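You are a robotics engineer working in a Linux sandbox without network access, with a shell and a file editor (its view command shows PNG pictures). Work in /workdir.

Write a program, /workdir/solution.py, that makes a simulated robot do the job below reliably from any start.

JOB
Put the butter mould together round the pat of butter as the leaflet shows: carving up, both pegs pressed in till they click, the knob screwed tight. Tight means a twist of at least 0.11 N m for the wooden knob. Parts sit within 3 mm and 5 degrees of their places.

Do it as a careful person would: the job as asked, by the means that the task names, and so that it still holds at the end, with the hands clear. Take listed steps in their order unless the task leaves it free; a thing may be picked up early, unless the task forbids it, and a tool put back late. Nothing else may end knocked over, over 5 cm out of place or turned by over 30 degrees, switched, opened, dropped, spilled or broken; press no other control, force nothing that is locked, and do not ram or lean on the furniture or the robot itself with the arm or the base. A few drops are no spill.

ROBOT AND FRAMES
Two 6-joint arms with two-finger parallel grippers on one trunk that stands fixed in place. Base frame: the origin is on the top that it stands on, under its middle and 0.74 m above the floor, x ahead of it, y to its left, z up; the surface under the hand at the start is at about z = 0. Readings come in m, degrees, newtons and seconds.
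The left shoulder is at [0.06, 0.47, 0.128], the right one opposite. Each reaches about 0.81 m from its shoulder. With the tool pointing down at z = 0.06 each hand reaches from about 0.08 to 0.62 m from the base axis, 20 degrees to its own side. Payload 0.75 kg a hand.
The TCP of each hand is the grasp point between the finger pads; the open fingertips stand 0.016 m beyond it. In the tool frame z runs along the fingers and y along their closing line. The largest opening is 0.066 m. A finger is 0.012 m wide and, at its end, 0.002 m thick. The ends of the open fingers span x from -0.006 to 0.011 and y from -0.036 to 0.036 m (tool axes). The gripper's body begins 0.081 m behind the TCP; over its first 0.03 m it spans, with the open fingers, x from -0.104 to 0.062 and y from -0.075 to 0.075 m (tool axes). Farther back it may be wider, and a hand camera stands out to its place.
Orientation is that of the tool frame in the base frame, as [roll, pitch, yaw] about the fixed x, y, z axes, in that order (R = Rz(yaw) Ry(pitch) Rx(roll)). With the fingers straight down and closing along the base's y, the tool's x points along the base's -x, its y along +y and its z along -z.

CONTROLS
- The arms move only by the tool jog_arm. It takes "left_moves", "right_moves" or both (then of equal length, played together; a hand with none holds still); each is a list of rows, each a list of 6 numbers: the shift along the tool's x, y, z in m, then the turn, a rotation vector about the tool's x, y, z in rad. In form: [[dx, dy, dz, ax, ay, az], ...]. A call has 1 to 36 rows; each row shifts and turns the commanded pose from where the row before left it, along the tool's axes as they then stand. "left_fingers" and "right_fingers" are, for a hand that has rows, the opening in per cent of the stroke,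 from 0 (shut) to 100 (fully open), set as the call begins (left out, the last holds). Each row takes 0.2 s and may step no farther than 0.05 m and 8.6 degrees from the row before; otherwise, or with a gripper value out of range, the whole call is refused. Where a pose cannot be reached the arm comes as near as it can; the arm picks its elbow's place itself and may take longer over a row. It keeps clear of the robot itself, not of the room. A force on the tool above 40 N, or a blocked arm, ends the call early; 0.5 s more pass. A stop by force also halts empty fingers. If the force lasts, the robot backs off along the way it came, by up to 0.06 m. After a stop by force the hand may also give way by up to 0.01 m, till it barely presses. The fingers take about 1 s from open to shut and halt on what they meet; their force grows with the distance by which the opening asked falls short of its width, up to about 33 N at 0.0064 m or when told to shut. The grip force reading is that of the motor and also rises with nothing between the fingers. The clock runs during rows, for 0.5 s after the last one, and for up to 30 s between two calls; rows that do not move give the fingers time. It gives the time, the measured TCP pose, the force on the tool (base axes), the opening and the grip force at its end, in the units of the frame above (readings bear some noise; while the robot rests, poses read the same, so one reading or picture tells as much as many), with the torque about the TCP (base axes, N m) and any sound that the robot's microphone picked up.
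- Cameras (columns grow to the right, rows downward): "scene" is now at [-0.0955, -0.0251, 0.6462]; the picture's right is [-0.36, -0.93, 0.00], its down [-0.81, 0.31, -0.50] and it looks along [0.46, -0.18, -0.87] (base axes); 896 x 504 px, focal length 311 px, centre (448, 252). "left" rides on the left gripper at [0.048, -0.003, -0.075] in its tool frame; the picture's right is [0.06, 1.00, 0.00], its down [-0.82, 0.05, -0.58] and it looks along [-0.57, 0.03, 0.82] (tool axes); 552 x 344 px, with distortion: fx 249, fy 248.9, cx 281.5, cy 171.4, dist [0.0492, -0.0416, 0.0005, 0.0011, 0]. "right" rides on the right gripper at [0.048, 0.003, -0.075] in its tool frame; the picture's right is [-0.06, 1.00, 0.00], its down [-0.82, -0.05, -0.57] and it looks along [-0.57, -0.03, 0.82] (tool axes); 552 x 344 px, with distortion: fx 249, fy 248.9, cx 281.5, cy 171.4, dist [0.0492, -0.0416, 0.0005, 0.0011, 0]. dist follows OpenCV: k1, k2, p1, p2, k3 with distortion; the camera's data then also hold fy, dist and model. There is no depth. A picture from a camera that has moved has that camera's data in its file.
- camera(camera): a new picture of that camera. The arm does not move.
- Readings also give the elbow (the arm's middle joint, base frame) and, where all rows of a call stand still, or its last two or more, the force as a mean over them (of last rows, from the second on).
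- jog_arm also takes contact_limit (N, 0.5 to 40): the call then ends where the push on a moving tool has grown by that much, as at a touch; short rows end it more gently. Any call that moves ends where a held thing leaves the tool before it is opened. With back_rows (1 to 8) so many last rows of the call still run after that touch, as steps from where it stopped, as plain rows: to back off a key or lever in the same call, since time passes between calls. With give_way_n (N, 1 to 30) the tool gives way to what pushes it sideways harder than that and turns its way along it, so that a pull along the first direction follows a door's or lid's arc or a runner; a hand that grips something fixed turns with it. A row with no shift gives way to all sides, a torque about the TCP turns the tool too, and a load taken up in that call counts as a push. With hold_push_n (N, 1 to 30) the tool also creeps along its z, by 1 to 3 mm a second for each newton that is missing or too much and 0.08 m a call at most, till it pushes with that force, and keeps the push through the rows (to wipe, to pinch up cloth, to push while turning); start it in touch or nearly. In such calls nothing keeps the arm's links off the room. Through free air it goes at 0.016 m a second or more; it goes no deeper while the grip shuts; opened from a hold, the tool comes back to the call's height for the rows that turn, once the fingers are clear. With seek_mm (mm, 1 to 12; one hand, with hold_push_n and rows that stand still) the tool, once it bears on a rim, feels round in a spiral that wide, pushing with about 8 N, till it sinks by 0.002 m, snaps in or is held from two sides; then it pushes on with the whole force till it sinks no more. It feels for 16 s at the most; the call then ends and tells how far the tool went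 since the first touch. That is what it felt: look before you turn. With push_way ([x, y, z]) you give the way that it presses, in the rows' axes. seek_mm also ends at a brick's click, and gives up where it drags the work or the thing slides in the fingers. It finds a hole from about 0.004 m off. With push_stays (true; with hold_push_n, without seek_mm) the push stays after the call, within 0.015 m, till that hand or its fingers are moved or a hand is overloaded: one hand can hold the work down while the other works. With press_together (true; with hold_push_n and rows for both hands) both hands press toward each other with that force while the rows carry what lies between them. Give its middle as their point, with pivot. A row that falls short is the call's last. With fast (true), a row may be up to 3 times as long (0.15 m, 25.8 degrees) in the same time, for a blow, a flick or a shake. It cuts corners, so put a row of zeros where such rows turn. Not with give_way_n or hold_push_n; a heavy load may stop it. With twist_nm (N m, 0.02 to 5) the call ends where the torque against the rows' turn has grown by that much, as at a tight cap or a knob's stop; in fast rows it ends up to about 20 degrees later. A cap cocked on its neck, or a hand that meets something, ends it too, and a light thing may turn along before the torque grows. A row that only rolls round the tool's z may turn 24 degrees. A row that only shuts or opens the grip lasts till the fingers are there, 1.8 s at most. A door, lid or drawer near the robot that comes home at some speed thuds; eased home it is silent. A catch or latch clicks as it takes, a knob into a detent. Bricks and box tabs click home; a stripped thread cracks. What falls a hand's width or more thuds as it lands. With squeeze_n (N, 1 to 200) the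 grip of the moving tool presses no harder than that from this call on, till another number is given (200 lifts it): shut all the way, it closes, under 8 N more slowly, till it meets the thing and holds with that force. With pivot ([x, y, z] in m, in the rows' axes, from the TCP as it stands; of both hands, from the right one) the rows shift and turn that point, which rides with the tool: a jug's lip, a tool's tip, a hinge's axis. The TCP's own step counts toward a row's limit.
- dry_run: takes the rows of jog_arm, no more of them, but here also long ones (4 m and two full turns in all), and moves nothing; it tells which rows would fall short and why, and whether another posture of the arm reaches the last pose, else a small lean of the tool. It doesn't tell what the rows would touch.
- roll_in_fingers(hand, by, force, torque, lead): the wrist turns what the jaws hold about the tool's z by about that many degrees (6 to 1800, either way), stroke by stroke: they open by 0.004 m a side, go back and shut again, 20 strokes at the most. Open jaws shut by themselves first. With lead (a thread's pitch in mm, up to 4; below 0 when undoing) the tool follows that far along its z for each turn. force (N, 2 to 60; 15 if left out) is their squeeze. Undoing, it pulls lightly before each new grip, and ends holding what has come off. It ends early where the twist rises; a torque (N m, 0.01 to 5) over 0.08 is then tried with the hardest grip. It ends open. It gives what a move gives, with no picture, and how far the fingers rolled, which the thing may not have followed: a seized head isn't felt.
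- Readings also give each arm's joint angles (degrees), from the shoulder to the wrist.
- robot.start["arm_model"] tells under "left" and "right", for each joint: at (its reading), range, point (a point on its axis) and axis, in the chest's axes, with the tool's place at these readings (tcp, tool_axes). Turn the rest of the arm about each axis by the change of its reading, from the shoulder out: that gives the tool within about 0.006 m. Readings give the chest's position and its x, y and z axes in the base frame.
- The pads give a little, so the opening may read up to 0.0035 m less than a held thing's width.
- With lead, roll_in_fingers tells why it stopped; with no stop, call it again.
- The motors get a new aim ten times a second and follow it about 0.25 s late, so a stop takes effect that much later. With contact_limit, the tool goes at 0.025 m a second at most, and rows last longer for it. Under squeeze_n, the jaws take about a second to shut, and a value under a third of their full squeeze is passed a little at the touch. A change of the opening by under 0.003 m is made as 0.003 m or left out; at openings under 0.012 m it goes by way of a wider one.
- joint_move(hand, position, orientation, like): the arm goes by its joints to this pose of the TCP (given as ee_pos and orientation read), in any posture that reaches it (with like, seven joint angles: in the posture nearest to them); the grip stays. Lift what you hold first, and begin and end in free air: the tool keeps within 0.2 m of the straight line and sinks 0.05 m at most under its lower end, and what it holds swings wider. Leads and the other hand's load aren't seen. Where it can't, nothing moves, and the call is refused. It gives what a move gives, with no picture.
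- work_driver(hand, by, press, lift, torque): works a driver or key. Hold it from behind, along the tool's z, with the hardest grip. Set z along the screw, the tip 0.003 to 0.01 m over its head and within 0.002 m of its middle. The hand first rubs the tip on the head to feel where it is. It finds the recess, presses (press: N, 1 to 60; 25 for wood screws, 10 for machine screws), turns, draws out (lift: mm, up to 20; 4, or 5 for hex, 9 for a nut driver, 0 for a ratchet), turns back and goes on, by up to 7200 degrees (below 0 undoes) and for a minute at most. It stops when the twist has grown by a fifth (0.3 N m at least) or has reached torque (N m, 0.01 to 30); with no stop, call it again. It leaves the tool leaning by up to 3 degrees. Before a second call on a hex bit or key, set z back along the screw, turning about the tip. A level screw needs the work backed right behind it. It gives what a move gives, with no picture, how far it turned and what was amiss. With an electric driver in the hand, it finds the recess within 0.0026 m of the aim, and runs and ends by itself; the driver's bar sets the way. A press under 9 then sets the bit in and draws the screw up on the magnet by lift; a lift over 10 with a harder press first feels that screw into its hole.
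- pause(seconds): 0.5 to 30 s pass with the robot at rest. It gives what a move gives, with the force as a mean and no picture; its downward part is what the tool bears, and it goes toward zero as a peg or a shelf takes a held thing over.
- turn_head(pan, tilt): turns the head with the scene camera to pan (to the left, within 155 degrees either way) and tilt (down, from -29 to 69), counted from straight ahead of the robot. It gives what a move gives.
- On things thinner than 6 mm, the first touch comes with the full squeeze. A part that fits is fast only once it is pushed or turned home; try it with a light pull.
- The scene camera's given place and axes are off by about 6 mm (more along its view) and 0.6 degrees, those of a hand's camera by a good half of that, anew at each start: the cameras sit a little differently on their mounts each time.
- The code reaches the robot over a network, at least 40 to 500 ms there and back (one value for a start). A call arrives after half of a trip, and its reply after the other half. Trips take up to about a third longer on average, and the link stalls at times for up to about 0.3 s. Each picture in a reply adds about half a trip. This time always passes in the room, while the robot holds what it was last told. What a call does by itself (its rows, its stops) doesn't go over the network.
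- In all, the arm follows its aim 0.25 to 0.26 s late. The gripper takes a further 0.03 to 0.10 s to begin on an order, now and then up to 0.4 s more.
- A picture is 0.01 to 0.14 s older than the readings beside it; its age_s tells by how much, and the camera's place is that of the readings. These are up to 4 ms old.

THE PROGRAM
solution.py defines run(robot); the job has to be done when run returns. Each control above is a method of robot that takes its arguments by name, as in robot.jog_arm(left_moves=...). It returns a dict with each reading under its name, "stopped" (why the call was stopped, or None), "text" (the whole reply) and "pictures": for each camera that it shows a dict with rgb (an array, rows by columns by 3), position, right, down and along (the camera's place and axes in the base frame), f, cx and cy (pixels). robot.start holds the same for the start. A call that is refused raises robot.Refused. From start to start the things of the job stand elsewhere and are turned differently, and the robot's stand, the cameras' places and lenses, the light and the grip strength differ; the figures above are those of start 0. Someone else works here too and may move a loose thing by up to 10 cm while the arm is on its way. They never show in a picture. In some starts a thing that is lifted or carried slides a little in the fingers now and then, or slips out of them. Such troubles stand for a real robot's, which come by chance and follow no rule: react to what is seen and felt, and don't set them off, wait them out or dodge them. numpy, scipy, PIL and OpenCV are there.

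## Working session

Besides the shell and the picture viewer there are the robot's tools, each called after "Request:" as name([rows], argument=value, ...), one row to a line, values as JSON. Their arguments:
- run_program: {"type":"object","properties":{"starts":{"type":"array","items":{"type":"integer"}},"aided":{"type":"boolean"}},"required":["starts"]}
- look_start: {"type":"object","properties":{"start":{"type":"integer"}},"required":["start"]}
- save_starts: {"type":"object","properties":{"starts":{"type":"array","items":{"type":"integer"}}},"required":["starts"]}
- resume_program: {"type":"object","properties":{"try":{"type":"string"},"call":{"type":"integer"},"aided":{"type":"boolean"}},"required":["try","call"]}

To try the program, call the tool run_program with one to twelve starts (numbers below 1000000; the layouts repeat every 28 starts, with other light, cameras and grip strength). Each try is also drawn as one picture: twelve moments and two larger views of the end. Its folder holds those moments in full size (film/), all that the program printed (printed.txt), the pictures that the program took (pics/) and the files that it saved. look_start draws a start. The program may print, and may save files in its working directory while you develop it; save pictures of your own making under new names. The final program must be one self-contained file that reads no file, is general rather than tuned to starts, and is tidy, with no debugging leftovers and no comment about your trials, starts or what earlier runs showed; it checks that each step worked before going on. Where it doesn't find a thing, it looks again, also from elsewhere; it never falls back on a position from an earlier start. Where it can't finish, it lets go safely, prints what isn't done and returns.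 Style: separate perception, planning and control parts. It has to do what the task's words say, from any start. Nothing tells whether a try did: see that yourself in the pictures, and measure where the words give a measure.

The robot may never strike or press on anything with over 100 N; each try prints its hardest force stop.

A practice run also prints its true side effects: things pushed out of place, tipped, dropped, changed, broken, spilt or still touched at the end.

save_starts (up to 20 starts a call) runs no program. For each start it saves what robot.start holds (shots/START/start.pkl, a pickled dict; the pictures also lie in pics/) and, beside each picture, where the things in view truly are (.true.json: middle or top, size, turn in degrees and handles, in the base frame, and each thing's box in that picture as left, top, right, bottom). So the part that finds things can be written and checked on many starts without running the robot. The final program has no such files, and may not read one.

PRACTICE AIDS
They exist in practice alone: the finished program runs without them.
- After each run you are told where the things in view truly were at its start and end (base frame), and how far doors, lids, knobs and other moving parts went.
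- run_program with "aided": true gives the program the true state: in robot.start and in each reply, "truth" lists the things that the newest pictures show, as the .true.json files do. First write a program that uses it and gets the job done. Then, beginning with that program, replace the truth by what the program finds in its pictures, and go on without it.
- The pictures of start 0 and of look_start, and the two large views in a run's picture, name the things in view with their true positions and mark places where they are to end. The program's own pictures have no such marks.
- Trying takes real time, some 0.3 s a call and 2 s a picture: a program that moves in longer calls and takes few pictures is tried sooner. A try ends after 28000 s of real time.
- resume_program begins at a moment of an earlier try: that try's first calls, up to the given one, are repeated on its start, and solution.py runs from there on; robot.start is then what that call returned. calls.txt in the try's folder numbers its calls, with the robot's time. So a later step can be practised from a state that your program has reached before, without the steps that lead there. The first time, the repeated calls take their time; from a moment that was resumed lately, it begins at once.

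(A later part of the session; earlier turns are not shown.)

```bash
cd /workdir && cat src/d_world.py src/e_observer.py
```

```text
class Part:
    """What is known of a part: where it is, and whether it is in a hand, in its seat or propped up by a rack or so."""

    def __init__(self, kind, pose=None, propped=False):
        self.kind, self.shape, self.pose, self.propped = kind, SHAPES[kind], pose, propped
        self.seat = self.holder = None
        self.doubted, self.failed = False, []

    def failures(self, arm, grasp):
        """How often this arm has failed to get the part with a like grasp."""
        return sum(one is arm and apart(other.tool, grasp.tool)[1] < 25 * DEG for one, other in self.failed)


class World:
    """The things on the table as last seen."""

    LOOSE = ("base", "butter", "plate", "block", "yoke", "yoke", "knob")

    def __init__(self):
        self.forget()

    def forget(self):
        self.board = None
        self.parts = [Part(kind) for kind in self.LOOSE]
        self.parts += [Part(kind, propped=True) for kind in RACKED for _ in RACKED[kind]]
        self.base = self.parts[0]

    def of_kind(self, kind):
        return [part for part in self.parts if part.kind == kind]

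    def loose(self):
        """The parts that lie about by themselves, or may do so."""
        return [part for part in self.parts
                if part.seat is None and part.holder is None and (part.doubted or not part.propped)]

    def set_board(self, pose):
        self.board = levelled(pose, BOARD_TOP)
        for kind in RACKED:
            for part, place in zip(self.of_kind(kind), RACKED[kind]):
                if part.propped:
                    part.pose = self.board @ place

    def move_base(self, pose):
        """Takes the seated parts along."""
        self.base.pose = pose
        for part in self.parts:
            if part.seat is not None:
                part.pose = pose @ part.seat

    def move_all(self, motion):
        """Moves all but the base."""
        self.board = motion @ self.board
        for part in self.parts[1:]:
            if part.pose is not None:
                part.pose = motion @ part.pose

    def mould(self):
        """The base with the boards that are seated in it as one shape, and the parts that make it up."""
        parts = [part for part in self.parts if part.seat is not None and part.kind in ("block", "side", "end")]
        return Group([(self.base.shape, np.eye(4))] + [(part.shape, part.seat) for part in parts]), [self.base] + parts

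    def open_seats(self, kind):
        return [seat for seat in SEATS[kind] if all(apart(part.seat, seat)[0] > 0.02 for part in self.of_kind(kind)
                                                    if part.seat is not None)]

    def props(self, kind):
        """The free places in racks and in the mould where a part of this kind can stand."""
        places = [self.board @ place for place in RACKED.get(kind, [])]
        places += [self.base.pose @ seat for seat in self.open_seats(kind)]
        return [place for place in places if all(part.pose is None or apart(part.pose, place)[0] > 0.02
                                                 for part in self.of_kind(kind))]

    def things(self, *but):
        """Shapes and poses of all that stands on the table."""
        return ([(SHAPES["board"], self.board), (LEAFLET[0], self.board @ LEAFLET[1])]
                + [(part.shape, part.pose) for part in self.parts
                   if part.pose is not None and part.holder is None and part not in but])


def levelled(pose, height):
    return frame(turn(Z * np.arctan2(pose[1, 0], pose[0, 0])), [pose[0, 3], pose[1, 3], height])


class Calibration:
    """How an arm's true joint angles and its camera's true mount differ from the readings."""

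    MOUNTS = {"left": frame(turn([-0.4901, -0.4604, 1.4583]), [0.0478, -0.0028, -0.0743]),
              "right": frame(turn([-0.4695, -0.4968, 1.5731]), [0.048, 0.0031, -0.0744])}
    PRIOR = np.array([2.5] * 6 + [0.7] * 3) * DEG

    def __init__(self, name, kinematics):
        self.kinematics = kinematics
        self.read_mount = self.mount = self.MOUNTS[name]
        self.terms = np.zeros(9)
        self.views = []
        self.board_redness = None

    def error(self, q, terms=None):
        """True less read angles: an offset for each joint, and a sag for the three that carry weight."""
        terms = self.terms if terms is None else terms
        upper, fore, hand = np.sin(np.cumsum([q[1] + Kinematics.BEND, q[2] - Kinematics.BEND, q[4]]))
        sag = terms[6:] * [upper + 0.6 * fore + 0.2 * hand - 1, fore + 0.4 * hand - 1, hand]
        return terms[:6] + [0, sag[0], sag[1], 0, sag[2], 0]

    def true_angles(self, read_pose, terms=None):
        q = self.kinematics.solve(read_pose)
        return q + self.error(q, terms)

    def read_angles(self, q):
        return q - self.error(q - self.error(q))

    def fit_mount(self, data, opening):
        """Finds the camera's place on the hand from a picture of the open fingers."""
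        picture = Picture(data)
        picture.pose = self.read_mount
        grid = pose_grid(np.eye(4), [span(9 * MM, MM)] * 3)
        fit = best_fit(picture, finger_shape(opening), grid, weights(spread(3, 0.25)))
        dbg("mount", fit.quality, difference(fit.pose, np.eye(4)) / spread(1, 1))
        if fit.quality > 0.5:
            self.mount = inverse(fit.pose) @ self.read_mount


def fit_joints(calibrations, base):
    """Fits the arms' joint errors and the base's pose to all views of the base; returns that pose."""
    def base_pose(x):
        return nudged(base, np.r_[x[-3:-1], 0, 0, 0, x[-1]])

    def misses(x):
        out = [x[-3:] / [0.01, 0.01, 2 * DEG]]
        for calibration, terms in zip(calibrations, x[:-3].reshape(-1, 9)):
            out.append(terms / calibration.PRIOR)
            for read_pose, seen in calibration.views:
                tool = calibration.kinematics.forward(calibration.true_angles(read_pose, terms))
                out.append(difference(tool @ calibration.mount @ seen, base_pose(x)) / spread(0.7, 0.15))
        return np.concatenate(out)

    guess = np.r_[np.concatenate([c.terms for c in calibrations]), np.zeros(3)]
    x = least_squares(misses, guess, x_scale=0.01).x
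    x = least_squares(misses, x, x_scale=0.01, loss="cauchy", f_scale=3).x
    for calibration, terms in zip(calibrations, x[:-3].reshape(-1, 9)):
        calibration.terms = terms
    return base_pose(x)


class Observer:
    """Keeps the world up to date from the cameras' pictures."""

    # The least merit of a part found in a survey; the least quality of a fit that is believed, and of one that
    # only shows its thing to be there.
    FOUND, SEEN, GLIMPSED = 0.6, 0.55, 0.4

    def __init__(self, world, arms):
        self.world, self.arms = world, arms

    def hands(self, looker, but=None):
        """The other hand and the held parts, as things that hide others from an arm's camera."""
        return ([hand_at(arm.tool, arm.opening) for arm in self.arms if arm is not looker]
                + [(arm.part.shape, arm.tool @ arm.grip) for arm in self.arms if arm.part not in (None, but)])

    # ---- the whole table

    def scene(self, data):
        """A survey of the scene camera's picture, with the camera's pose set right by the work board."""
        picture = Picture(data)
        survey = Survey(picture)
        seen = survey.board().pose
        if self.world.board is None:
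            self.world.set_board(seen)
        picture.pose = self.world.board @ inverse(seen) @ picture.pose
        return survey

    def confirmed(self, survey, part):
        """Whether the part is where it was, or at least hidden there."""
        others = self.world.things(part)
        if survey.picture.in_sight(carry(part.pose, part.shape.core), others).mean() < 0.5:
            return True
        fit = survey.near(part.shape, part.pose, survey.likeness(part.kind, others), others)
        dbg("confirm", part.kind, fit.quality, difference(fit.pose, part.pose) / spread(1, 1))
        return fit.quality > self.FOUND and apart(fit.pose, part.pose)[0] < 6 * MM

    def take_stock(self, survey):
        """Confirms where the loose parts lie, and looks for those that are not there."""
        world = self.world
        missing = [part for part in world.loose() if part.pose is None or not self.confirmed(survey, part)]
        for part in missing:
            part.pose = None
        for part in missing:
            others = world.things()
            fits = [survey.find(part.kind, world.board, others)]
            if part.doubted and part is not world.base and world.base.pose is not None:
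                likeness = survey.likeness(part.kind, [])
                fits += [survey.near(part.shape, place, likeness, others) for place in world.props(part.kind)]
            fit = max(fits, key=lambda f: f.quality)
            dbg("find", part.kind, *[f.quality for f in fits], fit.pose is not None and difference(fit.pose, np.eye(4)) / spread(1, 1))
            if fit.quality > self.FOUND:
                part.pose, part.propped = fit.pose, fit is not fits[0]
                if part is world.base:
                    world.move_base(fit.pose)

    def calibration_view(self, arm, surveyed):
        """Looks at the base and learns from it how the arm's readings are off."""
        world, calibration = self.world, arm.calibration
        picture = arm.look()
        grid = pose_grid(world.base.pose, [span(0.048, 0.004)] * 2 + [span(0.012, 0.012)],
                         np.outer(span(9 * DEG, 3 * DEG), Z))
        fit = best_fit(picture, world.base.shape, grid, weights(spread(20, 5)), world.things(world.base), 3, 5)
        dbg("calibrate", arm.name, fit.quality, difference(fit.pose, world.base.pose) / spread(1, 1))
        if fit.quality > 0.7 and len(calibration.views) > 1 and apart(fit.pose, world.base.pose)[0] > 0.02:
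            raise Trouble("the base is not where it was")
        if fit.quality > 0.5:
            calibration.board_redness = picture.board_redness(world.board, world.things())
            calibration.views.append((arm.read, inverse(picture.pose) @ fit.pose))
            world.base.pose = fit_joints([each.calibration for each in self.arms], surveyed)

    # ---- one part

    def spot(self, arm, part, reach, least, guesses=None):
        """Measures a part that should lie within `reach` of where it was last seen."""
        picture, fits, step = arm.look(), [], max(1.5 * MM, reach / 8)
        twist = [0] if part.shape.profile is not None else span(reach / MM * 0.5 * DEG, step / MM * DEG)
        others = self.world.things(part) + self.hands(arm, part)
        for guess in guesses or [part.pose]:
            grid = pose_grid(guess, [span(reach, step)] * 2 + [span(4 * MM * bool(part.holder), 2 * MM)],
                             np.outer(twist, Z))
            fits.append(best_fit(picture, part.shape, grid, weights(spread([8, 8, 3], [1.5, 1.5, 6])), others,
                                 step / MM))
        fit = max(fits, key=lambda f: f.quality)
        dbg("spot", part.kind, fit.quality, fit.count, difference(fit.pose, part.pose) / spread(1, 1))
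        part.doubted = fit.quality < least
        if part.doubted:
            raise Trouble(f"the {part.kind} is not where it was")
        part.pose = fit.pose

    def in_hand(self, arm, slack=3 * MM):
        """Measures how the held part sits in the fingers."""
        picture = arm.look()
        fit = fit_held(picture, arm.part.shape, arm.tool, arm.centred_grip(), slack,
                       self.world.things() + self.hands(arm, arm.part))
        dbg("held", fit.quality, fit.count, difference(inverse(arm.tool) @ fit.pose, arm.grip) / spread(1, 1))
        if fit.quality > self.SEEN:
            arm.grip = inverse(arm.tool) @ fit.pose

    # ---- a part and the mould

    def fit_mould(self, picture, others):
        mould, members = self.world.mould()
        grid = pose_grid(self.world.base.pose, [span(8 * MM, 2 * MM)] * 2 + [span(3 * MM, 3 * MM)],
                         np.outer(span(2 * DEG, DEG), Z))
        return best_fit(picture, mould, grid, weights(spread([5, 5, 3], [1, 1, 2])),
                        self.world.things(*members) + others, 2)

    def combine(self, part, pose, prior, fits):
        """Moves the base to where both hands' cameras see it, and returns the part's pose then.

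        `fits` holds the mould's and the part's fit for each camera, that of the working hand first.
        """
        dbg("fits", *[f"{fit.quality:.2f}/{fit.count}" for pair in fits for fit in pair])
        for name, pair, least in zip(("mould", part.kind), zip(*fits), (self.GLIMPSED, self.SEEN)):
            if max(fit.quality for fit in pair) < least:
                raise Trouble(f"the {name} is not to be seen where it should be")
        base, pose = fuse([levelled(self.world.base.pose, BASE_TOP), pose],
                          [weights(spread([5, 5, 2], [0.7, 0.7, 2])), prior],
                          list(zip(fits, (spread(0.01, 0.01), spread(3, 0.7)))))
        dbg("base", difference(base, self.world.base.pose) / spread(1, 1))
        self.world.move_base(base)
        return pose

    def sight(self, arm, watcher, slack=3 * MM):
        """Measures the held part against the mould."""
        part, pictures, fits = arm.part, [arm.look(), watcher.look()], []
        tool, grip = arm.tool, arm.centred_grip()
        for picture, hand in zip(pictures, ([], [hand_at(tool, arm.opening)])):
            fits.append([self.fit_mould(picture, hand + [(part.shape, tool @ grip)]),
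                         fit_held(picture, part.shape, tool, grip, slack + 2 * MM * len(hand),
                                  self.world.things() + hand)])
        if part.kind == "knob" and fits[0][1].quality > self.SEEN:
            fits[1][1] = Fit(None)
        prior = grip_prior(tool, tool @ grip, spread([4, 0.5, 4], [0.7, 6, 0.7]))
        grip = inverse(tool) @ self.combine(part, tool @ grip, prior, fits)
        dbg("grip", difference(grip, arm.grip) / spread(1, 1))
        arm.grip = grip

    def inspect(self, arm, watcher, part, place):
        """The measured pose of a part that should be at a place in the mould."""
        world, fits = self.world, []
        for looker in (arm, watcher):
            picture, hands = looker.look(), self.hands(looker)
            mould = self.fit_mould(picture, hands + [(part.shape, world.base.pose @ place)])
            base = mould.pose if mould.quality > self.SEEN else world.base.pose
            grid = pose_grid(base @ place, [span(3 * MM, 1.5 * MM)] * 2 + [span(6 * MM, 1.5 * MM) + 3 * MM])
            fits.append([mould, best_fit(picture, part.shape, grid, weights(spread([2, 2, 3], 2)),
                                         world.things(part) + hands)])
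        return self.combine(part, world.base.pose @ place, weights(spread([2, 2, 4], 2)), fits)

    def risen(self, part, height):
        """Whether a seated part shows better so far above its seat than in it."""
        gains = []
        for arm in self.arms:
            picture, hands = arm.look(), self.hands(arm)
            mould = self.fit_mould(picture, hands + [(part.shape, shifted(part.pose, Z * height))])
            seat = (mould.pose if mould.quality > self.GLIMPSED else self.world.base.pose) @ part.seat
            picture.warm = None
            low, high = (best_fit(picture, part.shape, pose_grid(pose, [span(1.5 * MM, 1.5 * MM)] * 3),
                                  weights(spread(1, 1.5)), self.world.things(part) + hands)
                         for pose in (seat, shifted(seat, Z * height)))
            gains.append(high.quality - low.quality)
        dbg("risen", *gains)
        return max(gains) > 0.1
```

```bash
cd /workdir && cat src/f_planning.py
```

```text
# ======================================================================
# Planning
# ======================================================================

# Ways to grip: a point on the surface, the way in, the closing line, the width, how deep the
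# fingertips go, how far the grip may shift along the edge and in what steps, and the largest lean.
GRIPS = {
    "block": [((0, 0, 0), -Z, Y, 59, 7, 36, 12, 50)],
    "butter": [((0, 0, 0), -Z, Y, 54, 21, 16, 8, 60)],
    "side": [((0, 0, 0), -Z, Y, 12, 9.5, 36, 18, 60)],
    "end": [((0, 0, 0), -Z, X, 8, 10.5, 22, 11, 60)],
    "yoke": [((0, 0, 0), -Z, X, 16, 11, 30, 15, 60)]
    + [((8 * face, 0, -7), -face * X, Z, 14, 12, 28, 14, 40) for face in (1, -1)]
    + [((8 * face, 48 * leg, -27), -face * X, Y, 10, 12, 0, 1, 30) for face in (1, -1) for leg in (1, -1)],
    "peg": [((0, 0, 0), -Z, Y, 18, 14, 0, 1, 60)],
    "plate": [((0, 0, 0), -Z, Y, 58, 6.5, 36, 12, 50)],
    "knob": [((0, 0, 0), -Z, Y, 32, 15, 0, 1, 60)],
}


class Mouth:
    """An opening without a lead-in, which a part enters corner first.

    The part comes leaning, so that one corner is lowest. That corner dips into the opening well inside
    its rim, slides against the walls and stays there while the part sinks and comes upright.
    """

    def __init__(self, height, depth, corner, lean, inset, beyond, sides=(1, -1)):
        self.height, self.depth, self.corner = height * MM, depth * MM, np.array(corner) * MM
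        self.lean, self.inset, self.beyond = np.array(lean) * DEG, np.array(inset) * MM, np.array(beyond) * MM
        self.choices = list(itertools.product((1, -1) if lean[1] else [1], sides if lean[0] else [1]))

    def pose(self, signs, depth, lean=1, pressed=-1):
        """The part's pose in its seat's frame, with the chosen corner so far below the rim.

        `pressed` is -1 with the corner at its inset from the walls, and 1 with the corner aimed beyond them.
        """
        corner = self.corner * [*signs, 1]
        rotation = turn(self.lean * [-signs[1], signs[0], signs[0] * signs[1]] * lean)
        aside = pressed * (self.beyond if pressed > 0 else self.inset)
        return frame(rotation, corner + np.r_[aside * signs, self.height - depth] - rotation @ corner)

    def way_in(self, signs, dip):
        """The poses that catch the dipped corner at the walls, and those that then take the part down."""
        caught = min(dip + 3 * MM, 0.7 * self.depth)
        return ([self.pose(signs, dip, 1, 1), self.pose(signs, caught, 0.8, 0.85)],
                [self.pose(signs, (caught + self.depth) / 2, 0.3, 0.5), self.pose(signs, self.depth, 0, 0)])

    def sunk(self, signs, pose):
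        """How far below the rim the corner is, with the part at this pose in its seat's frame."""
        return self.height + self.corner[2] - carry(pose, self.corner[None] * [*signs, 1])[0, 2]


# The openings on each part's way into its seat: the height over the seat at which the part meets the rim, how
# deep it then goes, its corner, its lean, the corner's inset from the walls and how far beyond them it is aimed.
MOUTHS = {
    "block": [Mouth(4, 5.5, (49.5, 29.5, -12), (4, 2.5, 0), (3, 3), (2.5, 2.5))],
    "butter": [],
    "side": [Mouth(10, 9.5, (30, 4, -72), (18, 3, 1), (3, 3), (3, 3), sides=[-1])],
    "end": [Mouth(62, 14, (4, 34.5, -62), (4, 18, -1.3), (2.5, 2.2), (2.5, 1.5))],
    "yoke": [Mouth(20, 7, (0, 43, -34), (9, 0, 0), (0, -3), (0, -3)),
             Mouth(8, 9.5, (8, 0, -14), (0, 10, 0), (2.5, 0), (2.5, 0))],
    "peg": [],
    "plate": [Mouth(14, 5, (49, 29, -12), (4, 2.5, 0), (2.5, 2.5), (1.5, 1.5))],
    "knob": [],
}

# How far above its seat a part is clear of the mould, and how much higher it waits.
ENTRY = {"butter": 0, "peg": 81 * MM, "knob": 6 * MM, **{kind: ways[0].height for kind, ways in MOUTHS.items() if ways}}
HOVER = 16 * MM

# How far a part rises out of its rack, and how far above its seat it is let go.
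RISE = {"end": 0.03, "peg": 0.05}
LET_GO = {"end": 2.5 * MM, "plate": 9 * MM, "peg": 4.5 * MM}

# How far a seated part's upper corners may be seen off their places, where that is not as for the boards.
SEATED = {"block": (3, 3, 2.5), "butter": (2.5, 2.5, 4.5), "peg": (4, 4, 4), "plate": (5, 5, 10), "knob": (5, 5, 5.5)}

# How far the hand turns either way from the middle of a screwing stroke, in degrees.
SWEEP = 140

RELAY_COST, HANDOVER_COST, FAILURE_COST = 8, 12, 2

# How far a hand's camera looks aside from the fingers' line to see just past their tips.
SIGHT = 21 * DEG


class Grasp:
    """The tool's pose in a part's frame, the part's width between the fingers and how wide they come.

    `caution` is the share of its usual room that the hand must have.
    """

    def __init__(self, tool, width, gap=14 * MM, cost=0.0, caution=1.0):
        self.tool, self.width, self.cost, self.caution = tool, width, cost, caution
        self.opening = min(FULL_OPENING, width + gap)
        self.release = min(FULL_OPENING, width + 6 * MM)


class Route:
    """The (arm, grasp) pairs that hold a part in turn, to its seat or to a stop on the table."""

    def __init__(self, cost=np.inf, part=None, seat=None, holds=(), stop=None):
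        self.cost, self.part, self.seat, self.holds, self.stop = cost, part, seat, holds, stop

    def __lt__(self, other):
        return self.cost < other.cost


def first(items):
    return items[0]


@functools.lru_cache(None)
def grasps_of(kind, cramped=False):
    """The grasps of a kind of part, the best first; for cramped places also shallow and narrow ones."""
    found = []
    styles = [(1, 14, 1, 0)] + cramped * [(1, 8, 1, 2), (0.6, 14, 1, 3), (0.6, 8, 1, 5), (0.8, 8, 0.35, 9)]
    for point, way, closing, width, depth, reach, step, most in GRIPS[kind]:
        for shift, lean, side, (share, gap, caution, price) in itertools.product(
                span(reach, step), span(most, 10) * DEG, (1, -1), styles):
            z = turn(closing * lean) @ way
            rotation = np.array([np.cross(side * closing, z), side * closing, z]).T
            deep = share * depth - 3 * abs(np.sin(lean))
            tip = point + np.cross(closing, way) * shift + way * deep + (z - way * np.cos(lean)) * min(5, deep / 2)
            middle = X * FINGER_END[0] if kind == "knob" else 0
            tool = frame(rotation, tip * MM - rotation @ (FINGER_END - middle))
            price += (lean / (35 * DEG)) ** 2 + (shift / (1.1 * step)) ** 2 + abs(point[1]) / 12
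            found.append(Grasp(tool, width * MM, gap * MM, price, caution))
    return sorted(found, key=lambda grasp: grasp.cost)


def clearance(points, room, things, far=0.03):
    """The least room that the points have to spare from the things."""
    least = far
    for shape, pose in things:
        local = (points - pose[:3, 3]) @ pose[:3, :3]
        near = ((local > shape.bounds[0] - far) & (local < shape.bounds[1] + far)).all(1)
        if near.any():
            least = min(least, (box_distance(local[near], shape.boxes) - room[near]).min())
    return least


def hand_clearance(tool, opening, things, far=0.03, caution=1.0):
    _, points, room = hand_model(round(opening, 3))
    return clearance(carry(tool, points), caution * room, things, far)


def arm_at(arm, tool, opening):
    """The hand and the forearm as things that are in the way."""
    elbow, wrist, _ = arm.kinematics.chain(arm.kinematics.solve(tool))
    along = unit(elbow - wrist)
    across = unit(np.cross(along, Z))
    return [hand_at(tool, opening), (FOREARM, frame(np.array([along, across, np.cross(along, across)]).T, wrist))]


def backed(tool, distance):
    return shifted(tool, -tool[:3, 2] * distance)


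def strain(arm, tool):
    """A cost for the arm's posture at this pose: high when stretched or twisted, infinite out of reach."""
    q = arm.calibration.read_angles(arm.kinematics.solve(tool))
    if not (arm.kinematics.within_limits(q) and arm.kinematics.solve(tool)[2] > Kinematics.LOW[2]):
        return np.inf
    shoulder, elbow, forearm, wrist, roll = q[1:] / DEG
    beyond = [(shoulder - 60) / 4, (60 - elbow) / 25, (46 - elbow) / 6, (35 - wrist) / 15, (wrist - 112) / 4]
    return (np.maximum(beyond, 0) ** 2).sum() + (forearm / 70) ** 2 + (roll / 200) ** 2


def crowding(room):
    return np.inf if room < 0.5 * MM else (2 * MM / room) ** 1.5


def aimed(arm, target, tilt, lean, spin, distance):
    """A tool pose whose camera looks at the target past the fingertips; angles from the arm's own line."""
    toward = target - arm.kinematics.shoulder
    rotation = (turn(Z * np.arctan2(toward[1], toward[0])) @ turn(-Y * tilt * DEG) @ turn(X * lean * DEG)
                @ np.diag([-1.0, 1, -1]) @ turn(Z * spin * DEG))
    return looking(arm, rotation, target, distance)


def looking(arm, rotation, target, distance):
    sight = arm.calibration.mount[:3, 3] + distance * turn(-Y * SIGHT) @ Z
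    return frame(rotation, target - rotation @ sight)


def travel(q, other):
    """About how far the hand moves between two postures."""
    return np.abs(q - other) @ [0.6, 0.6, 0.5, 0.25, 0.25, 0.12]


def postures_between(q, other):
    return list(np.linspace(q, other, int(travel(q, other) / 0.015) + 2)[1:-1])


def detour(start, end, free):
    """Postures round what blocks the straight way, from random trees that grow at both ends; None if there are none."""
    chance, trees = np.random.default_rng(0), ([[start]], [[end]])

    def linked(q, other):
        return all(map(free, postures_between(q, other)))

    for k in range(600):
        grown, other = trees[k % 2], trees[1 - k % 2]
        aim = start + (end - start) * chance.random() + chance.normal(size=6) * [15, 15, 20, 30, 25, 40] * DEG
        branch = min(grown, key=lambda b: travel(b[-1], aim))
        q = branch[-1] + (aim - branch[-1]) * min(1, 0.15 / travel(branch[-1], aim))
        if free(q) and linked(branch[-1], q):
            grown.append(branch + [q])
            across = min(other, key=lambda b: travel(b[-1], q))
            if linked(q, across[-1]):
                corners, path = (grown[-1] + across[::-1])[::1 - 2 * (k % 2)], [start]
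                while len(corners) > 1:
                    skip = next(n for n in range(len(corners) - 1, 0, -1) if n == 1 or linked(corners[0], corners[n]))
                    path += postures_between(corners[0], corners[skip]) + [corners[skip]]
                    corners = corners[skip:]
                return path
    return None


def doubt(information, arms):
    """How unsure a fit with this information leaves the points at the ends of the arms, above all in height."""
    covariance = np.linalg.inv(information + weights(spread([2, 2, 4], 2)))
    return np.sqrt(np.mean([np.diag(lever(arm) @ covariance @ lever(arm).T)[:3] @ [1, 1, 3] for arm in arms]))


class Planner:
    """Chooses arms, grasps and paths."""

    def __init__(self, world, arms):
        self.world, self.arms = world, arms

    def other(self, arm):
        return self.arms[arm is self.arms[0]]

    def obstacles(self, *but):
        return self.world.things(*but) + [TABLE, STANDS]

    def beside(self, arm):
        """The other arm and what it holds."""
        other = self.other(arm)
        held = [(other.part.shape, other.tool @ other.grip)] if other.part else []
        return arm_at(other, other.tool, other.opening) + held

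    # ---- paths

    def load(self, arm, opening=None):
        """Points of the hand and of what it holds, in the tool's frame, with the room they need."""
        _, points, room = hand_model(round(arm.opening if opening is None else opening, 3))
        if arm.part is None:
            return points, room
        held = carry(arm.grip, arm.part.shape.skin)
        return np.r_[points, held], np.r_[room, np.zeros(len(held))]

    def raised(self, arm, q, height, points):
        """Postures from q upward till all the points are above the height."""
        path = [q]
        while len(path) < 30:
            tool = arm.kinematics.forward(path[-1])
            if carry(tool, points)[:, 2].min() >= height:
                break
            step = arm.kinematics.solve(shifted(tool, Z * 0.015))
            if step[2] < min(path[-1][2], 45 * DEG) or step[4] > 115 * DEG:
                step = path[-1] - np.eye(6)[1] * 0.015 / np.linalg.norm(tool[:3, 3] - arm.kinematics.shoulder)
            path.append(step)
        return path

    def path(self, arm, goal):
        """Postures that take the arm and what it holds through free air to the goal."""
        points, room = self.load(arm)
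        things = self.obstacles() + self.beside(arm)
        start, end = arm.kinematics.solve(arm.tool), arm.kinematics.solve(goal)
        ends = [(pose, clearance(carry(pose, points), room, things)) for pose in (arm.tool, goal)]

        def free(q):
            tool = arm.kinematics.forward(q)
            needed = min([margin] + [there - MM + 0.25 * apart(tool, pose)[0] for pose, there in ends])
            return clearance(carry(tool, points), room, things) > needed - (0.02 - margin) / 3

        for margin in (0.02, 0.008):
            for height in (0, 0.09, 0.12, 0.15, 0.19, 0.24, 0.3):
                up, down = self.raised(arm, start, height, points), self.raised(arm, end, height, points)
                path = up + postures_between(up[-1], down[-1]) + down[::-1]
                if all(map(free, path)):
                    return path
            path = detour(start, end, lambda q: arm.kinematics.within_limits(q) and free(q))
            if path:
                return path
        raise Trouble(f"the {arm.name} arm has no free path")

    def view(self, arm, target, like=None, distance=0.2):
        """A pose from which the arm's camera sees the target, turned as `like` if that can be."""
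        poses = [aimed(arm, target, tilt, 0, spin, distance) for tilt in (0, 15, 30, 45)
                 for spin in range(-150, 151, 50)]
        if like is not None:
            poses.append(looking(arm, like[:3, :3], target, distance))
        things = self.obstacles()
        costs = [0.3 * strain(arm, pose) + (0 if like is None else 2 * apart(pose, like)[1]) for pose in poses]
        for k in np.argsort(costs):
            if np.isfinite(costs[k]) and hand_clearance(poses[k], FULL_OPENING, things) > 0.015:
                return poses[k]
        if distance > 0.3:
            raise Trouble(f"the {arm.name} arm cannot look there")
        return self.view(arm, target, like, distance + 0.04)

    def watch(self, holder, tools):
        """A pose from which the free arm's camera best measures the held part on the mould, at the first tool pose."""
        arm, base, shape = self.other(holder), self.world.base, holder.part.shape
        pose, (mould, members) = tools[0] @ holder.grip, self.world.mould()
        feet = carry(pose, box_points(shape.bounds, 1)[::2])
        target = 0.3 * carry(pose, shape.bounds.mean(0)[None])[0] + 0.4 * feet.mean(0) + 0.3 * base.pose[:3, 3]
        holding = [thing for tool in tools + [shifted(tools[0], Z * 0.03)]
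                   for thing in arm_at(holder, tool, holder.opening)] + [(shape, pose)]
        obstacles, camera, options = self.obstacles(), copy.copy(arm.picture), []
        toward = target - arm.kinematics.shoulder
        for swing, slant, spin in itertools.product(span(60, 30), (35, 50, 65), span(180, 60)[1:]):
            rotation = (turn(Z * (np.arctan2(toward[1], toward[0]) + swing * DEG)) @ turn(-Y * slant * DEG)
                        @ np.diag([-1.0, 1, -1]) @ turn(Z * spin * DEG) @ turn(Y * SIGHT))
            for distance in (0.2, 0.24, 0.29):
                view = looking(arm, rotation, target, distance)
                cost = strain(arm, view)
                if (cost < 6 and hand_clearance(view, FULL_OPENING, holding) > 0.025
                        and hand_clearance(view, FULL_OPENING, obstacles) > 0.015):
                    options.append((cost, view))
                    break
        best, hidden = (np.inf, None), self.world.things(*members) + [hand_at(tools[0], holder.opening)]
        for cost, view in sorted(options, key=first)[:40]:
            camera.pose = view @ arm.calibration.mount
            unsure = [doubt(telling(camera, *thing, hidden + [other]), feet - thing[1][:3, 3])
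                      for thing, other in itertools.permutations([(shape, pose), (mould, base.pose)])]
            best = min(best, (np.hypot(*unsure) * (1 + cost / 20), view), key=first)
        dbg("watch", len(options), best[0] / MM)
        if best[1] is None:
            raise Trouble(f"the {arm.name} arm cannot watch")
        return best[1]

    # ---- grasps

    def lift_of(self, part, pose):
        """How far the part must rise from this pose to be clear of what is round it."""
        points, things = carry(pose, part.shape.skin), self.obstacles(part)
        return next((lift for lift in np.arange(0.015, 0.11, 0.005)
                     if clearance(points + Z * lift, 0 * points[:, 0], things) > 0.008), 0.11)

    def pick(self, arm, part, grasp, pose=None):
        """The cost of taking the part so, where it is or at the given pose, and the tool's pose for it."""
        pose = part.pose if pose is None else pose
        things, options = self.obstacles(part) + [(part.shape, pose)], []
        for alike in ALIKE[part.kind] if part.shape.profile is not None else ROUND[:1]:
            tool = pose @ alike @ grasp.tool
            if tool[2, 2] < -0.4 and abs(tool[2, 1]) < 0.3:
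                lifted = strain(arm, shifted(tool, Z * RISE.get(part.kind, 0.02)))
                options.append((max(strain(arm, tool), strain(arm, backed(tool, 0.035))) + 0.3 * lifted, tool))
        best = (np.inf, None)
        for cost, tool in sorted(options, key=first):
            if cost < best[0]:
                cost += crowding(min(hand_clearance(backed(tool, back), grasp.opening, things, caution=grasp.caution)
                                     for back in (0, 0.015, 0.035)))
                best = min(best, (cost, tool), key=first)
        return best

    def corners(self, arm, tool, place, mouth):
        """The corners with which a part, held with the tool so, can enter the mouth, with their costs; best first."""
        seat, options = self.world.base.pose @ place, []
        for signs in mouth.choices:
            pose = seat @ mouth.pose(signs, 0) @ tool
            cost = strain(arm, pose) + 0.5 * strain(arm, shifted(pose, Z * HOVER)) + 3 * (1 + pose[2, 2])
            options.append((cost, signs))
        return sorted(options)

    def put(self, arm, part, grasp, seat):
        """The cost of seating the part with this grasp, and the part's pose in the base's frame then."""
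        options = []
        for alike in ALIKE[part.kind]:
            tool = self.world.base.pose @ seat @ alike @ grasp.tool
            if tool[2, 2] < (-0.99 if part.kind == "knob" else -0.55) and np.isfinite(strain(arm, tool)):
                entries = [self.corners(arm, grasp.tool, seat @ alike, mouth)[0][0] for mouth in MOUTHS[part.kind]]
                entry = max(entries or [strain(arm, shifted(tool, Z * (ENTRY[part.kind] + HOVER)))])
                options.append((strain(arm, tool) + 0.5 * entry, tool, seat @ alike))
        best, things = (np.inf, None), self.obstacles(part)
        for cost, tool, place in sorted(options, key=first):
            if cost < best[0]:
                tool = shifted(tool, Z * LET_GO.get(part.kind, 0))
                cost += min(crowding(hand_clearance(tool, grasp.release, things) + MM), 100)
                best = min(best, (cost, place), key=first)
        return best

    def meeting(self, giver, given, taker, taken):
        """Where a part can pass from one grasp to the other: the cost and the part's pose."""
        way_a, way_b, best = given.tool[:3, 2], taken.tool[:3, 2], (np.inf, None)
        if not -0.45 < way_a @ way_b < 0.6 or apart(given.tool, taken.tool)[0] < 0.035:
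            return best
        room = hand_clearance(taken.tool, taken.opening, [hand_at(given.tool, given.opening)])
        if room < 0.008:
            return best
        across, down = unit(way_b - way_a), unit(way_a + way_b)
        local = np.array([np.cross(across, -down), across, -down]).T
        facing = turn(Z * np.pi * (taker.name == "left"))
        middle = (given.tool[:3, 3] + taken.tool[:3, 3]) / 2
        for x, tip, swing in itertools.product((0.22, 0.3), (0, 20, -20), (0, 20)):
            rotation = turn(-Y * swing * DEG) @ turn(X * tip * DEG) @ facing @ local.T
            pose = frame(rotation, np.array([x, 0, 0.22]) - rotation @ middle)
            cost = strain(giver, pose @ given.tool) + strain(taker, pose @ taken.tool) + 0.03 / room
            best = min(best, (cost, pose), key=first)
        return best

    def free_spots(self, part, lying=EYE):
        """Poses on level ground with room round them, in reach of both arms; the best first."""
        things = self.world.things(part)[1:] + [STANDS, (Solid(SHAPES["board"].boxes[1:]), self.world.board)]
        found = []
        for x, y, yaw in itertools.product(span(0.18, 0.02) + 0.32, span(0.3, 0.02),
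                                           [0] if part.shape.profile is not None else range(0, 180, 30)):
            pose = laid(part.shape, lying, yaw * DEG, [x, y, 0])
            corners = carry(pose, box_points(part.shape.bounds + [[-0.008], [0.008]], 0.03))
            ground = ground_height(corners, self.world.board)
            if np.ptp(ground) == 0:
                room = clearance(corners + Z * ground[0], 0 * ground, things, 0.04)
                if room > 0.012:
                    found.append((np.hypot(x - 0.1, 1.5 * y) - 5 * room, shifted(pose, Z * ground[0])))
        return [pose for _, pose in sorted(found, key=first)]

    # ---- routes

    def starts(self, part, pose=None, cramped=False):
        """The ways to take the part, as cost, arm and grasp; the best first."""
        if part.holder is not None and pose is None:
            return [(0, part.holder, part.holder.grasp())]
        options = [(self.pick(arm, part, grasp, pose)[0] + grasp.cost + FAILURE_COST * part.failures(arm, grasp),
                    arm, grasp) for arm in self.arms for grasp in grasps_of(part.kind, cramped)]
        return sorted([option for option in options if np.isfinite(option[0])], key=first)[:200]

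    def direct(self, part, starts, seat):
        best = Route()
        for cost, arm, grasp in starts:
            if cost < best.cost:
                best = min(best, Route(cost + self.put(arm, part, grasp, seat)[0], part, seat, [(arm, grasp)]))
        return best

    def by_table(self, part, starts, seat):
        """One hand puts the part down upright, to be taken again."""
        best, stops = Route(), [] if part.kind in RACKED else self.free_spots(part)
        for stop in stops[:6] + stops[6::len(stops) // 12 + 1]:
            for alike in ALIKE[part.kind] if part.shape.profile is None else ROUND[:1]:
                cost, hold = min([(cost + self.pick(arm, part, grasp, stop @ alike)[0], (arm, grasp))
                                  for cost, arm, grasp in starts[:12]], key=first)
                if cost + RELAY_COST < best.cost:
                    onward = self.direct(part, self.starts(part, stop @ alike), seat)
                    best = min(best, Route(cost + RELAY_COST + onward.cost, part, seat, [hold], stop @ alike))
            if best.cost < RELAY_COST + 6:
                break
        return best

    def by_hands(self, part, starts, seat):
        """The part goes from hand to hand, and back if need be."""
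        ends = [(self.put(arm, part, g, seat)[0] + g.cost, arm, g) for arm in self.arms for g in grasps_of(part.kind)]
        pairs = [(a[0] + b[0], a[1:], b[1:]) for a in starts for b in ends if np.isfinite(b[0])]
        best = Route()
        for cost, one, last in sorted(pairs, key=first):
            if one[0] is not last[0] and cost + HANDOVER_COST < best.cost:
                best = min(best, Route(cost + HANDOVER_COST + self.meeting(*one, *last)[0], part, seat, [one, last]))
        for cost, one, last in sorted(pairs, key=first)[:400:8]:
            for grasp in grasps_of(part.kind)[::3] if one[0] is last[0] and cost + 2 * HANDOVER_COST < best.cost else ():
                middle = self.other(one[0]), grasp
                more = self.meeting(*one, *middle)[0]
                if np.isfinite(more):
                    more += self.meeting(*middle, *last)[0] + 2 * HANDOVER_COST
                    best = min(best, Route(cost + more, part, seat, [one, middle, last]))
        return best

    def route(self, parts, seats):
        """The cheapest way of one of the parts into one of the seats."""
        best = Route()
        for cramped in (False, True):
            starts = [self.starts(part, cramped=cramped) for part in parts]
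            for way, price in ((self.direct, 0), (self.by_table, RELAY_COST), (self.by_hands, HANDOVER_COST)):
                for (part, options), seat in itertools.product(zip(parts, starts), seats):
                    if options and options[0][0] + price + 3 * (price > 0) < best.cost:
                        best = min(best, way(part, options, seat))
            if best.cost < 25:
                break
        if not np.isfinite(best.cost):
            raise Trouble(f"the hands cannot bring the {parts[0].kind} to its place")
        return best
```

```bash
cd /workdir && cat src/g_arm.py
```

```text
# ======================================================================
# Control
# ======================================================================

# The fingers' squeeze in newtons: on butter, on the knob, and their hardest.
BUTTER_SQUEEZE, SCREWING_SQUEEZE, FULL_SQUEEZE = 4.5, 22, 200

# The twist in newton metres at which the knob is seated, and that which it must have taken, with a margin.
SNUG, TIGHT = 0.12, 0.15


class Arm:
    """Moves one arm. Poses given to it are true ones; `read` and `command` are as the motors count."""

    # How far each joint sags and how far its friction holds it back: by itself, and for a metre of lever.
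    SAG = np.array([[0, -0.33, 0.55, 0, -0.1, 0], [0, 2.67, 0, 2.5, 2, 0]]) * DEG
    DRAG = np.array([[0.18, 0, 0.35, 0.17, 0.18, 0.17], [0, 1.6, 0, 0, 0, 0]]) * DEG
    # How far each joint gives for a newton metre.
    GIVE = np.array([0.23, 0.23, 0.15, 0.95, 0.95, 0.95]) * DEG

    def __init__(self, robot, name):
        self.robot, self.name = robot, name
        self.kinematics = Kinematics([0.06, 0.47 if name == "left" else -0.47, 0.128])
        self.calibration = Calibration(name, self.kinematics)
        self.part = self.grip = self.taken = self.picture = None
        self.heard = ""
        self.trim, self.bias = np.zeros(6), np.eye(4)
        self.note(robot.start)
        self.command = self.read

    def note(self, reply):
        rotation = Rotation.from_euler("xyz", reply[self.name + "_orientation"], degrees=True).as_matrix()
        self.read = frame(rotation, reply[self.name + "_ee_pos"]) @ self.bias
        self.opening = reply[self.name + "_opening"]
        self.angles = reply[self.name + "_joint angles"]
        self.force = np.array(reply[self.name + "_wrist_force"])
        self.twist = reply[self.name + "_moment"][2]
        self.heard += reply.get("heard") or ""
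        return reply

    @property
    def tool(self):
        return self.kinematics.forward(self.calibration.true_angles(self.read))

    def holds(self):
        """Whether the fingers stand as far apart as the part that they were shut on is wide."""
        return self.part is not None and -4.5 * MM < self.opening - self.taken.width < 2.5 * MM

    def clicked(self):
        return "snap" in self.heard or "click" in self.heard

    def grasp(self):
        return Grasp(inverse(self.grip), self.taken.width)

    def centred_grip(self):
        """The grip as the pads allow it: the part may have slid along them and swung about their closing line."""
        motion = self.grip @ self.taken.tool
        swing = turn(Y * (turn_vector(motion[:3, :3]) @ Y))
        return frame(swing, (carry(motion, PADS[None])[0]) * [1, 0, 1] - swing @ PADS) @ inverse(self.taken.tool)

    def look(self):
        picture = Picture(self.robot.camera(camera=self.name)["pictures"][self.name])
        read = picture.pose @ inverse(self.calibration.read_mount)
        gap = difference(inverse(self.read) @ read, np.eye(4))
        if np.all(np.abs(gap) < spread(2, 0.5)):
            self.bias = nudged(self.bias, 0.25 * gap)
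        self.read = read
        picture.pose = self.tool @ self.calibration.mount
        picture.mask_fingers(self.tool, self.opening)
        if self.calibration.board_redness is not None:
            picture.mark_warm(self.calibration.board_redness)
        self.picture = picture if self.opening > FULL_OPENING - 2 * MM else self.picture
        return picture

    def jog(self, poses, opening=None, **options):
        """Commands the poses, one for each row. The robot sums up the rows, each taken to four decimals."""
        if opening is not None:
            options[self.name + "_fingers"] = float(np.clip(100 * opening / FULL_OPENING, 0, 100))
        poses = [pose for a, b in zip([self.command] + poses, poses) for pose in line(a, b, 0.048, 8.4 * DEG)]
        for start in range(0, len(poses), 36):
            command, rows = self.command, []
            for pose in poses[start:start + 36]:
                step = inverse(command) @ pose
                rows.append(np.r_[step[:3, 3], turn_vector(step[:3, :3])].round(4).tolist())
                command = command @ frame(turn(rows[-1][3:]), rows[-1][:3])
            reply = self.note(self.robot.jog_arm(**{self.name + "_moves": rows}, **options))
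            self.command = command
            if reply["stopped"]:
                self.anchor()
                break
        return reply

    def wait(self, seconds):
        return self.note(self.robot.pause(seconds=seconds))

    def anchor(self, command=None):
        """Commands a pose outright, by default the present one, so that the command is known again."""
        self.command = self.led(self.kinematics.solve(self.read), 0) if command is None else command
        orientation = Rotation.from_matrix(self.command[:3, :3]).as_euler("xyz", degrees=True)
        try:
            self.note(self.robot.joint_move(hand=self.name, position=self.command[:3, 3].tolist(),
                                            orientation=orientation.tolist(), like=list(self.angles)))
        except self.robot.Refused as refusal:
            dbg("EVENT anchor refused", refusal)
            if command is not None:
                return self.anchor()
            self.command = self.read @ inverse(self.bias)

    def led(self, q, way, push=0):
        """The command that brings the joints to q against their weight, their friction and a downward push."""
        levers = self.kinematics.levers(q)
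        lead = way * (self.DRAG[0] + self.DRAG[1] * np.abs(levers)) - self.SAG[0] - self.SAG[1] * levers
        lead += push * self.GIVE * levers
        return self.kinematics.forward(q + lead + self.trim) @ inverse(self.bias)

    def run(self, postures, **options):
        """Goes through the postures, given as the motors count them, one for each row."""
        postures = np.array([self.kinematics.solve(self.read), *postures])
        ways = np.tanh(np.diff(postures, axis=0) / (0.04 * DEG))
        poses = [self.led(q, way) for q, way in zip(postures[1:], ways)]
        reply = self.jog(poses + [poses[-1], self.led(postures[-1], 0)], **options)
        if reply["stopped"]:
            raise Trouble(f"the {self.name} arm was stopped: {reply['stopped']}")

    def follow(self, postures, speed=1.0, **options):
        """Goes through the true postures, gently at both ends."""
        postures = np.array([self.calibration.read_angles(q) for q in postures])
        poses = [self.kinematics.forward(q) for q in postures]
        efforts = [max(np.divide(apart(a, b), [0.035, 6.5 * DEG])) + 1e-6 for a, b in zip(poses, poses[1:])]
        along = np.cumsum([0] + efforts) / speed
        marks = [0]
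        while marks[-1] < along[-1]:
            marks.append(marks[-1] + min(1, 0.2 + 0.7 * marks[-1], 0.15 + 0.45 * (along[-1] - marks[-1])))
        marks = np.array(marks[1:]) * along[-1] / marks[-1]
        self.trim = np.zeros(6)
        self.run(np.array([np.interp(marks, along, angles) for angles in postures.T]).T, **options)
        self.anchor(self.command)
        dbg("anchored", difference(self.read, poses[-1]) / spread(1, 1))

    def trace(self, tools, **options):
        """Takes the tool through the true poses, one for each row."""
        self.run([self.calibration.read_angles(self.kinematics.solve(tool)) for tool in tools], **options)

    def reach(self, goal, step=5 * MM, **options):
        """Goes straight to a goal close by."""
        self.trace(line(self.tool, goal, step), **options)

    def settle(self, goal, within=spread([0.8, 0.8, 1.2], 0.3), tries=4):
        """Goes to the goal, and again till the tool rests there."""
        for count in range(tries):
            self.reach(goal)
            miss = difference(goal, self.tool)
            dbg("settle", miss / spread(1, 1))
            if np.all(np.abs(miss) < within):
                return
            if np.linalg.norm(miss[:3]) > (7 if count else 12) * MM:
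                raise Trouble(f"something is in the way of the {self.name} arm")
            self.trim += 0.4 * (self.kinematics.solve(goal) - self.kinematics.solve(self.tool))

    def press(self, tool, forces):
        """Pushes straight down at this pose, with one of the forces for each row."""
        q = self.calibration.read_angles(self.kinematics.solve(tool))
        return self.jog([self.led(q, 0, force) for force in forces])

    def screw(self, tools, push=0, **options):
        """Turns the tool clockwise through the true poses while it pushes down; returns whether a twist stopped it."""
        postures = [self.calibration.read_angles(self.kinematics.solve(tool)) for tool in tools]
        stopped = self.jog([self.led(q, np.eye(6)[5], push) for q in postures], **options)["stopped"]
        if stopped and "torque" not in stopped:
            raise Trouble(f"the {self.name} arm was stopped: {stopped}")
        return bool(stopped)

    def fingers(self, opening, **options):
        return self.jog([self.command], opening, **options)
```

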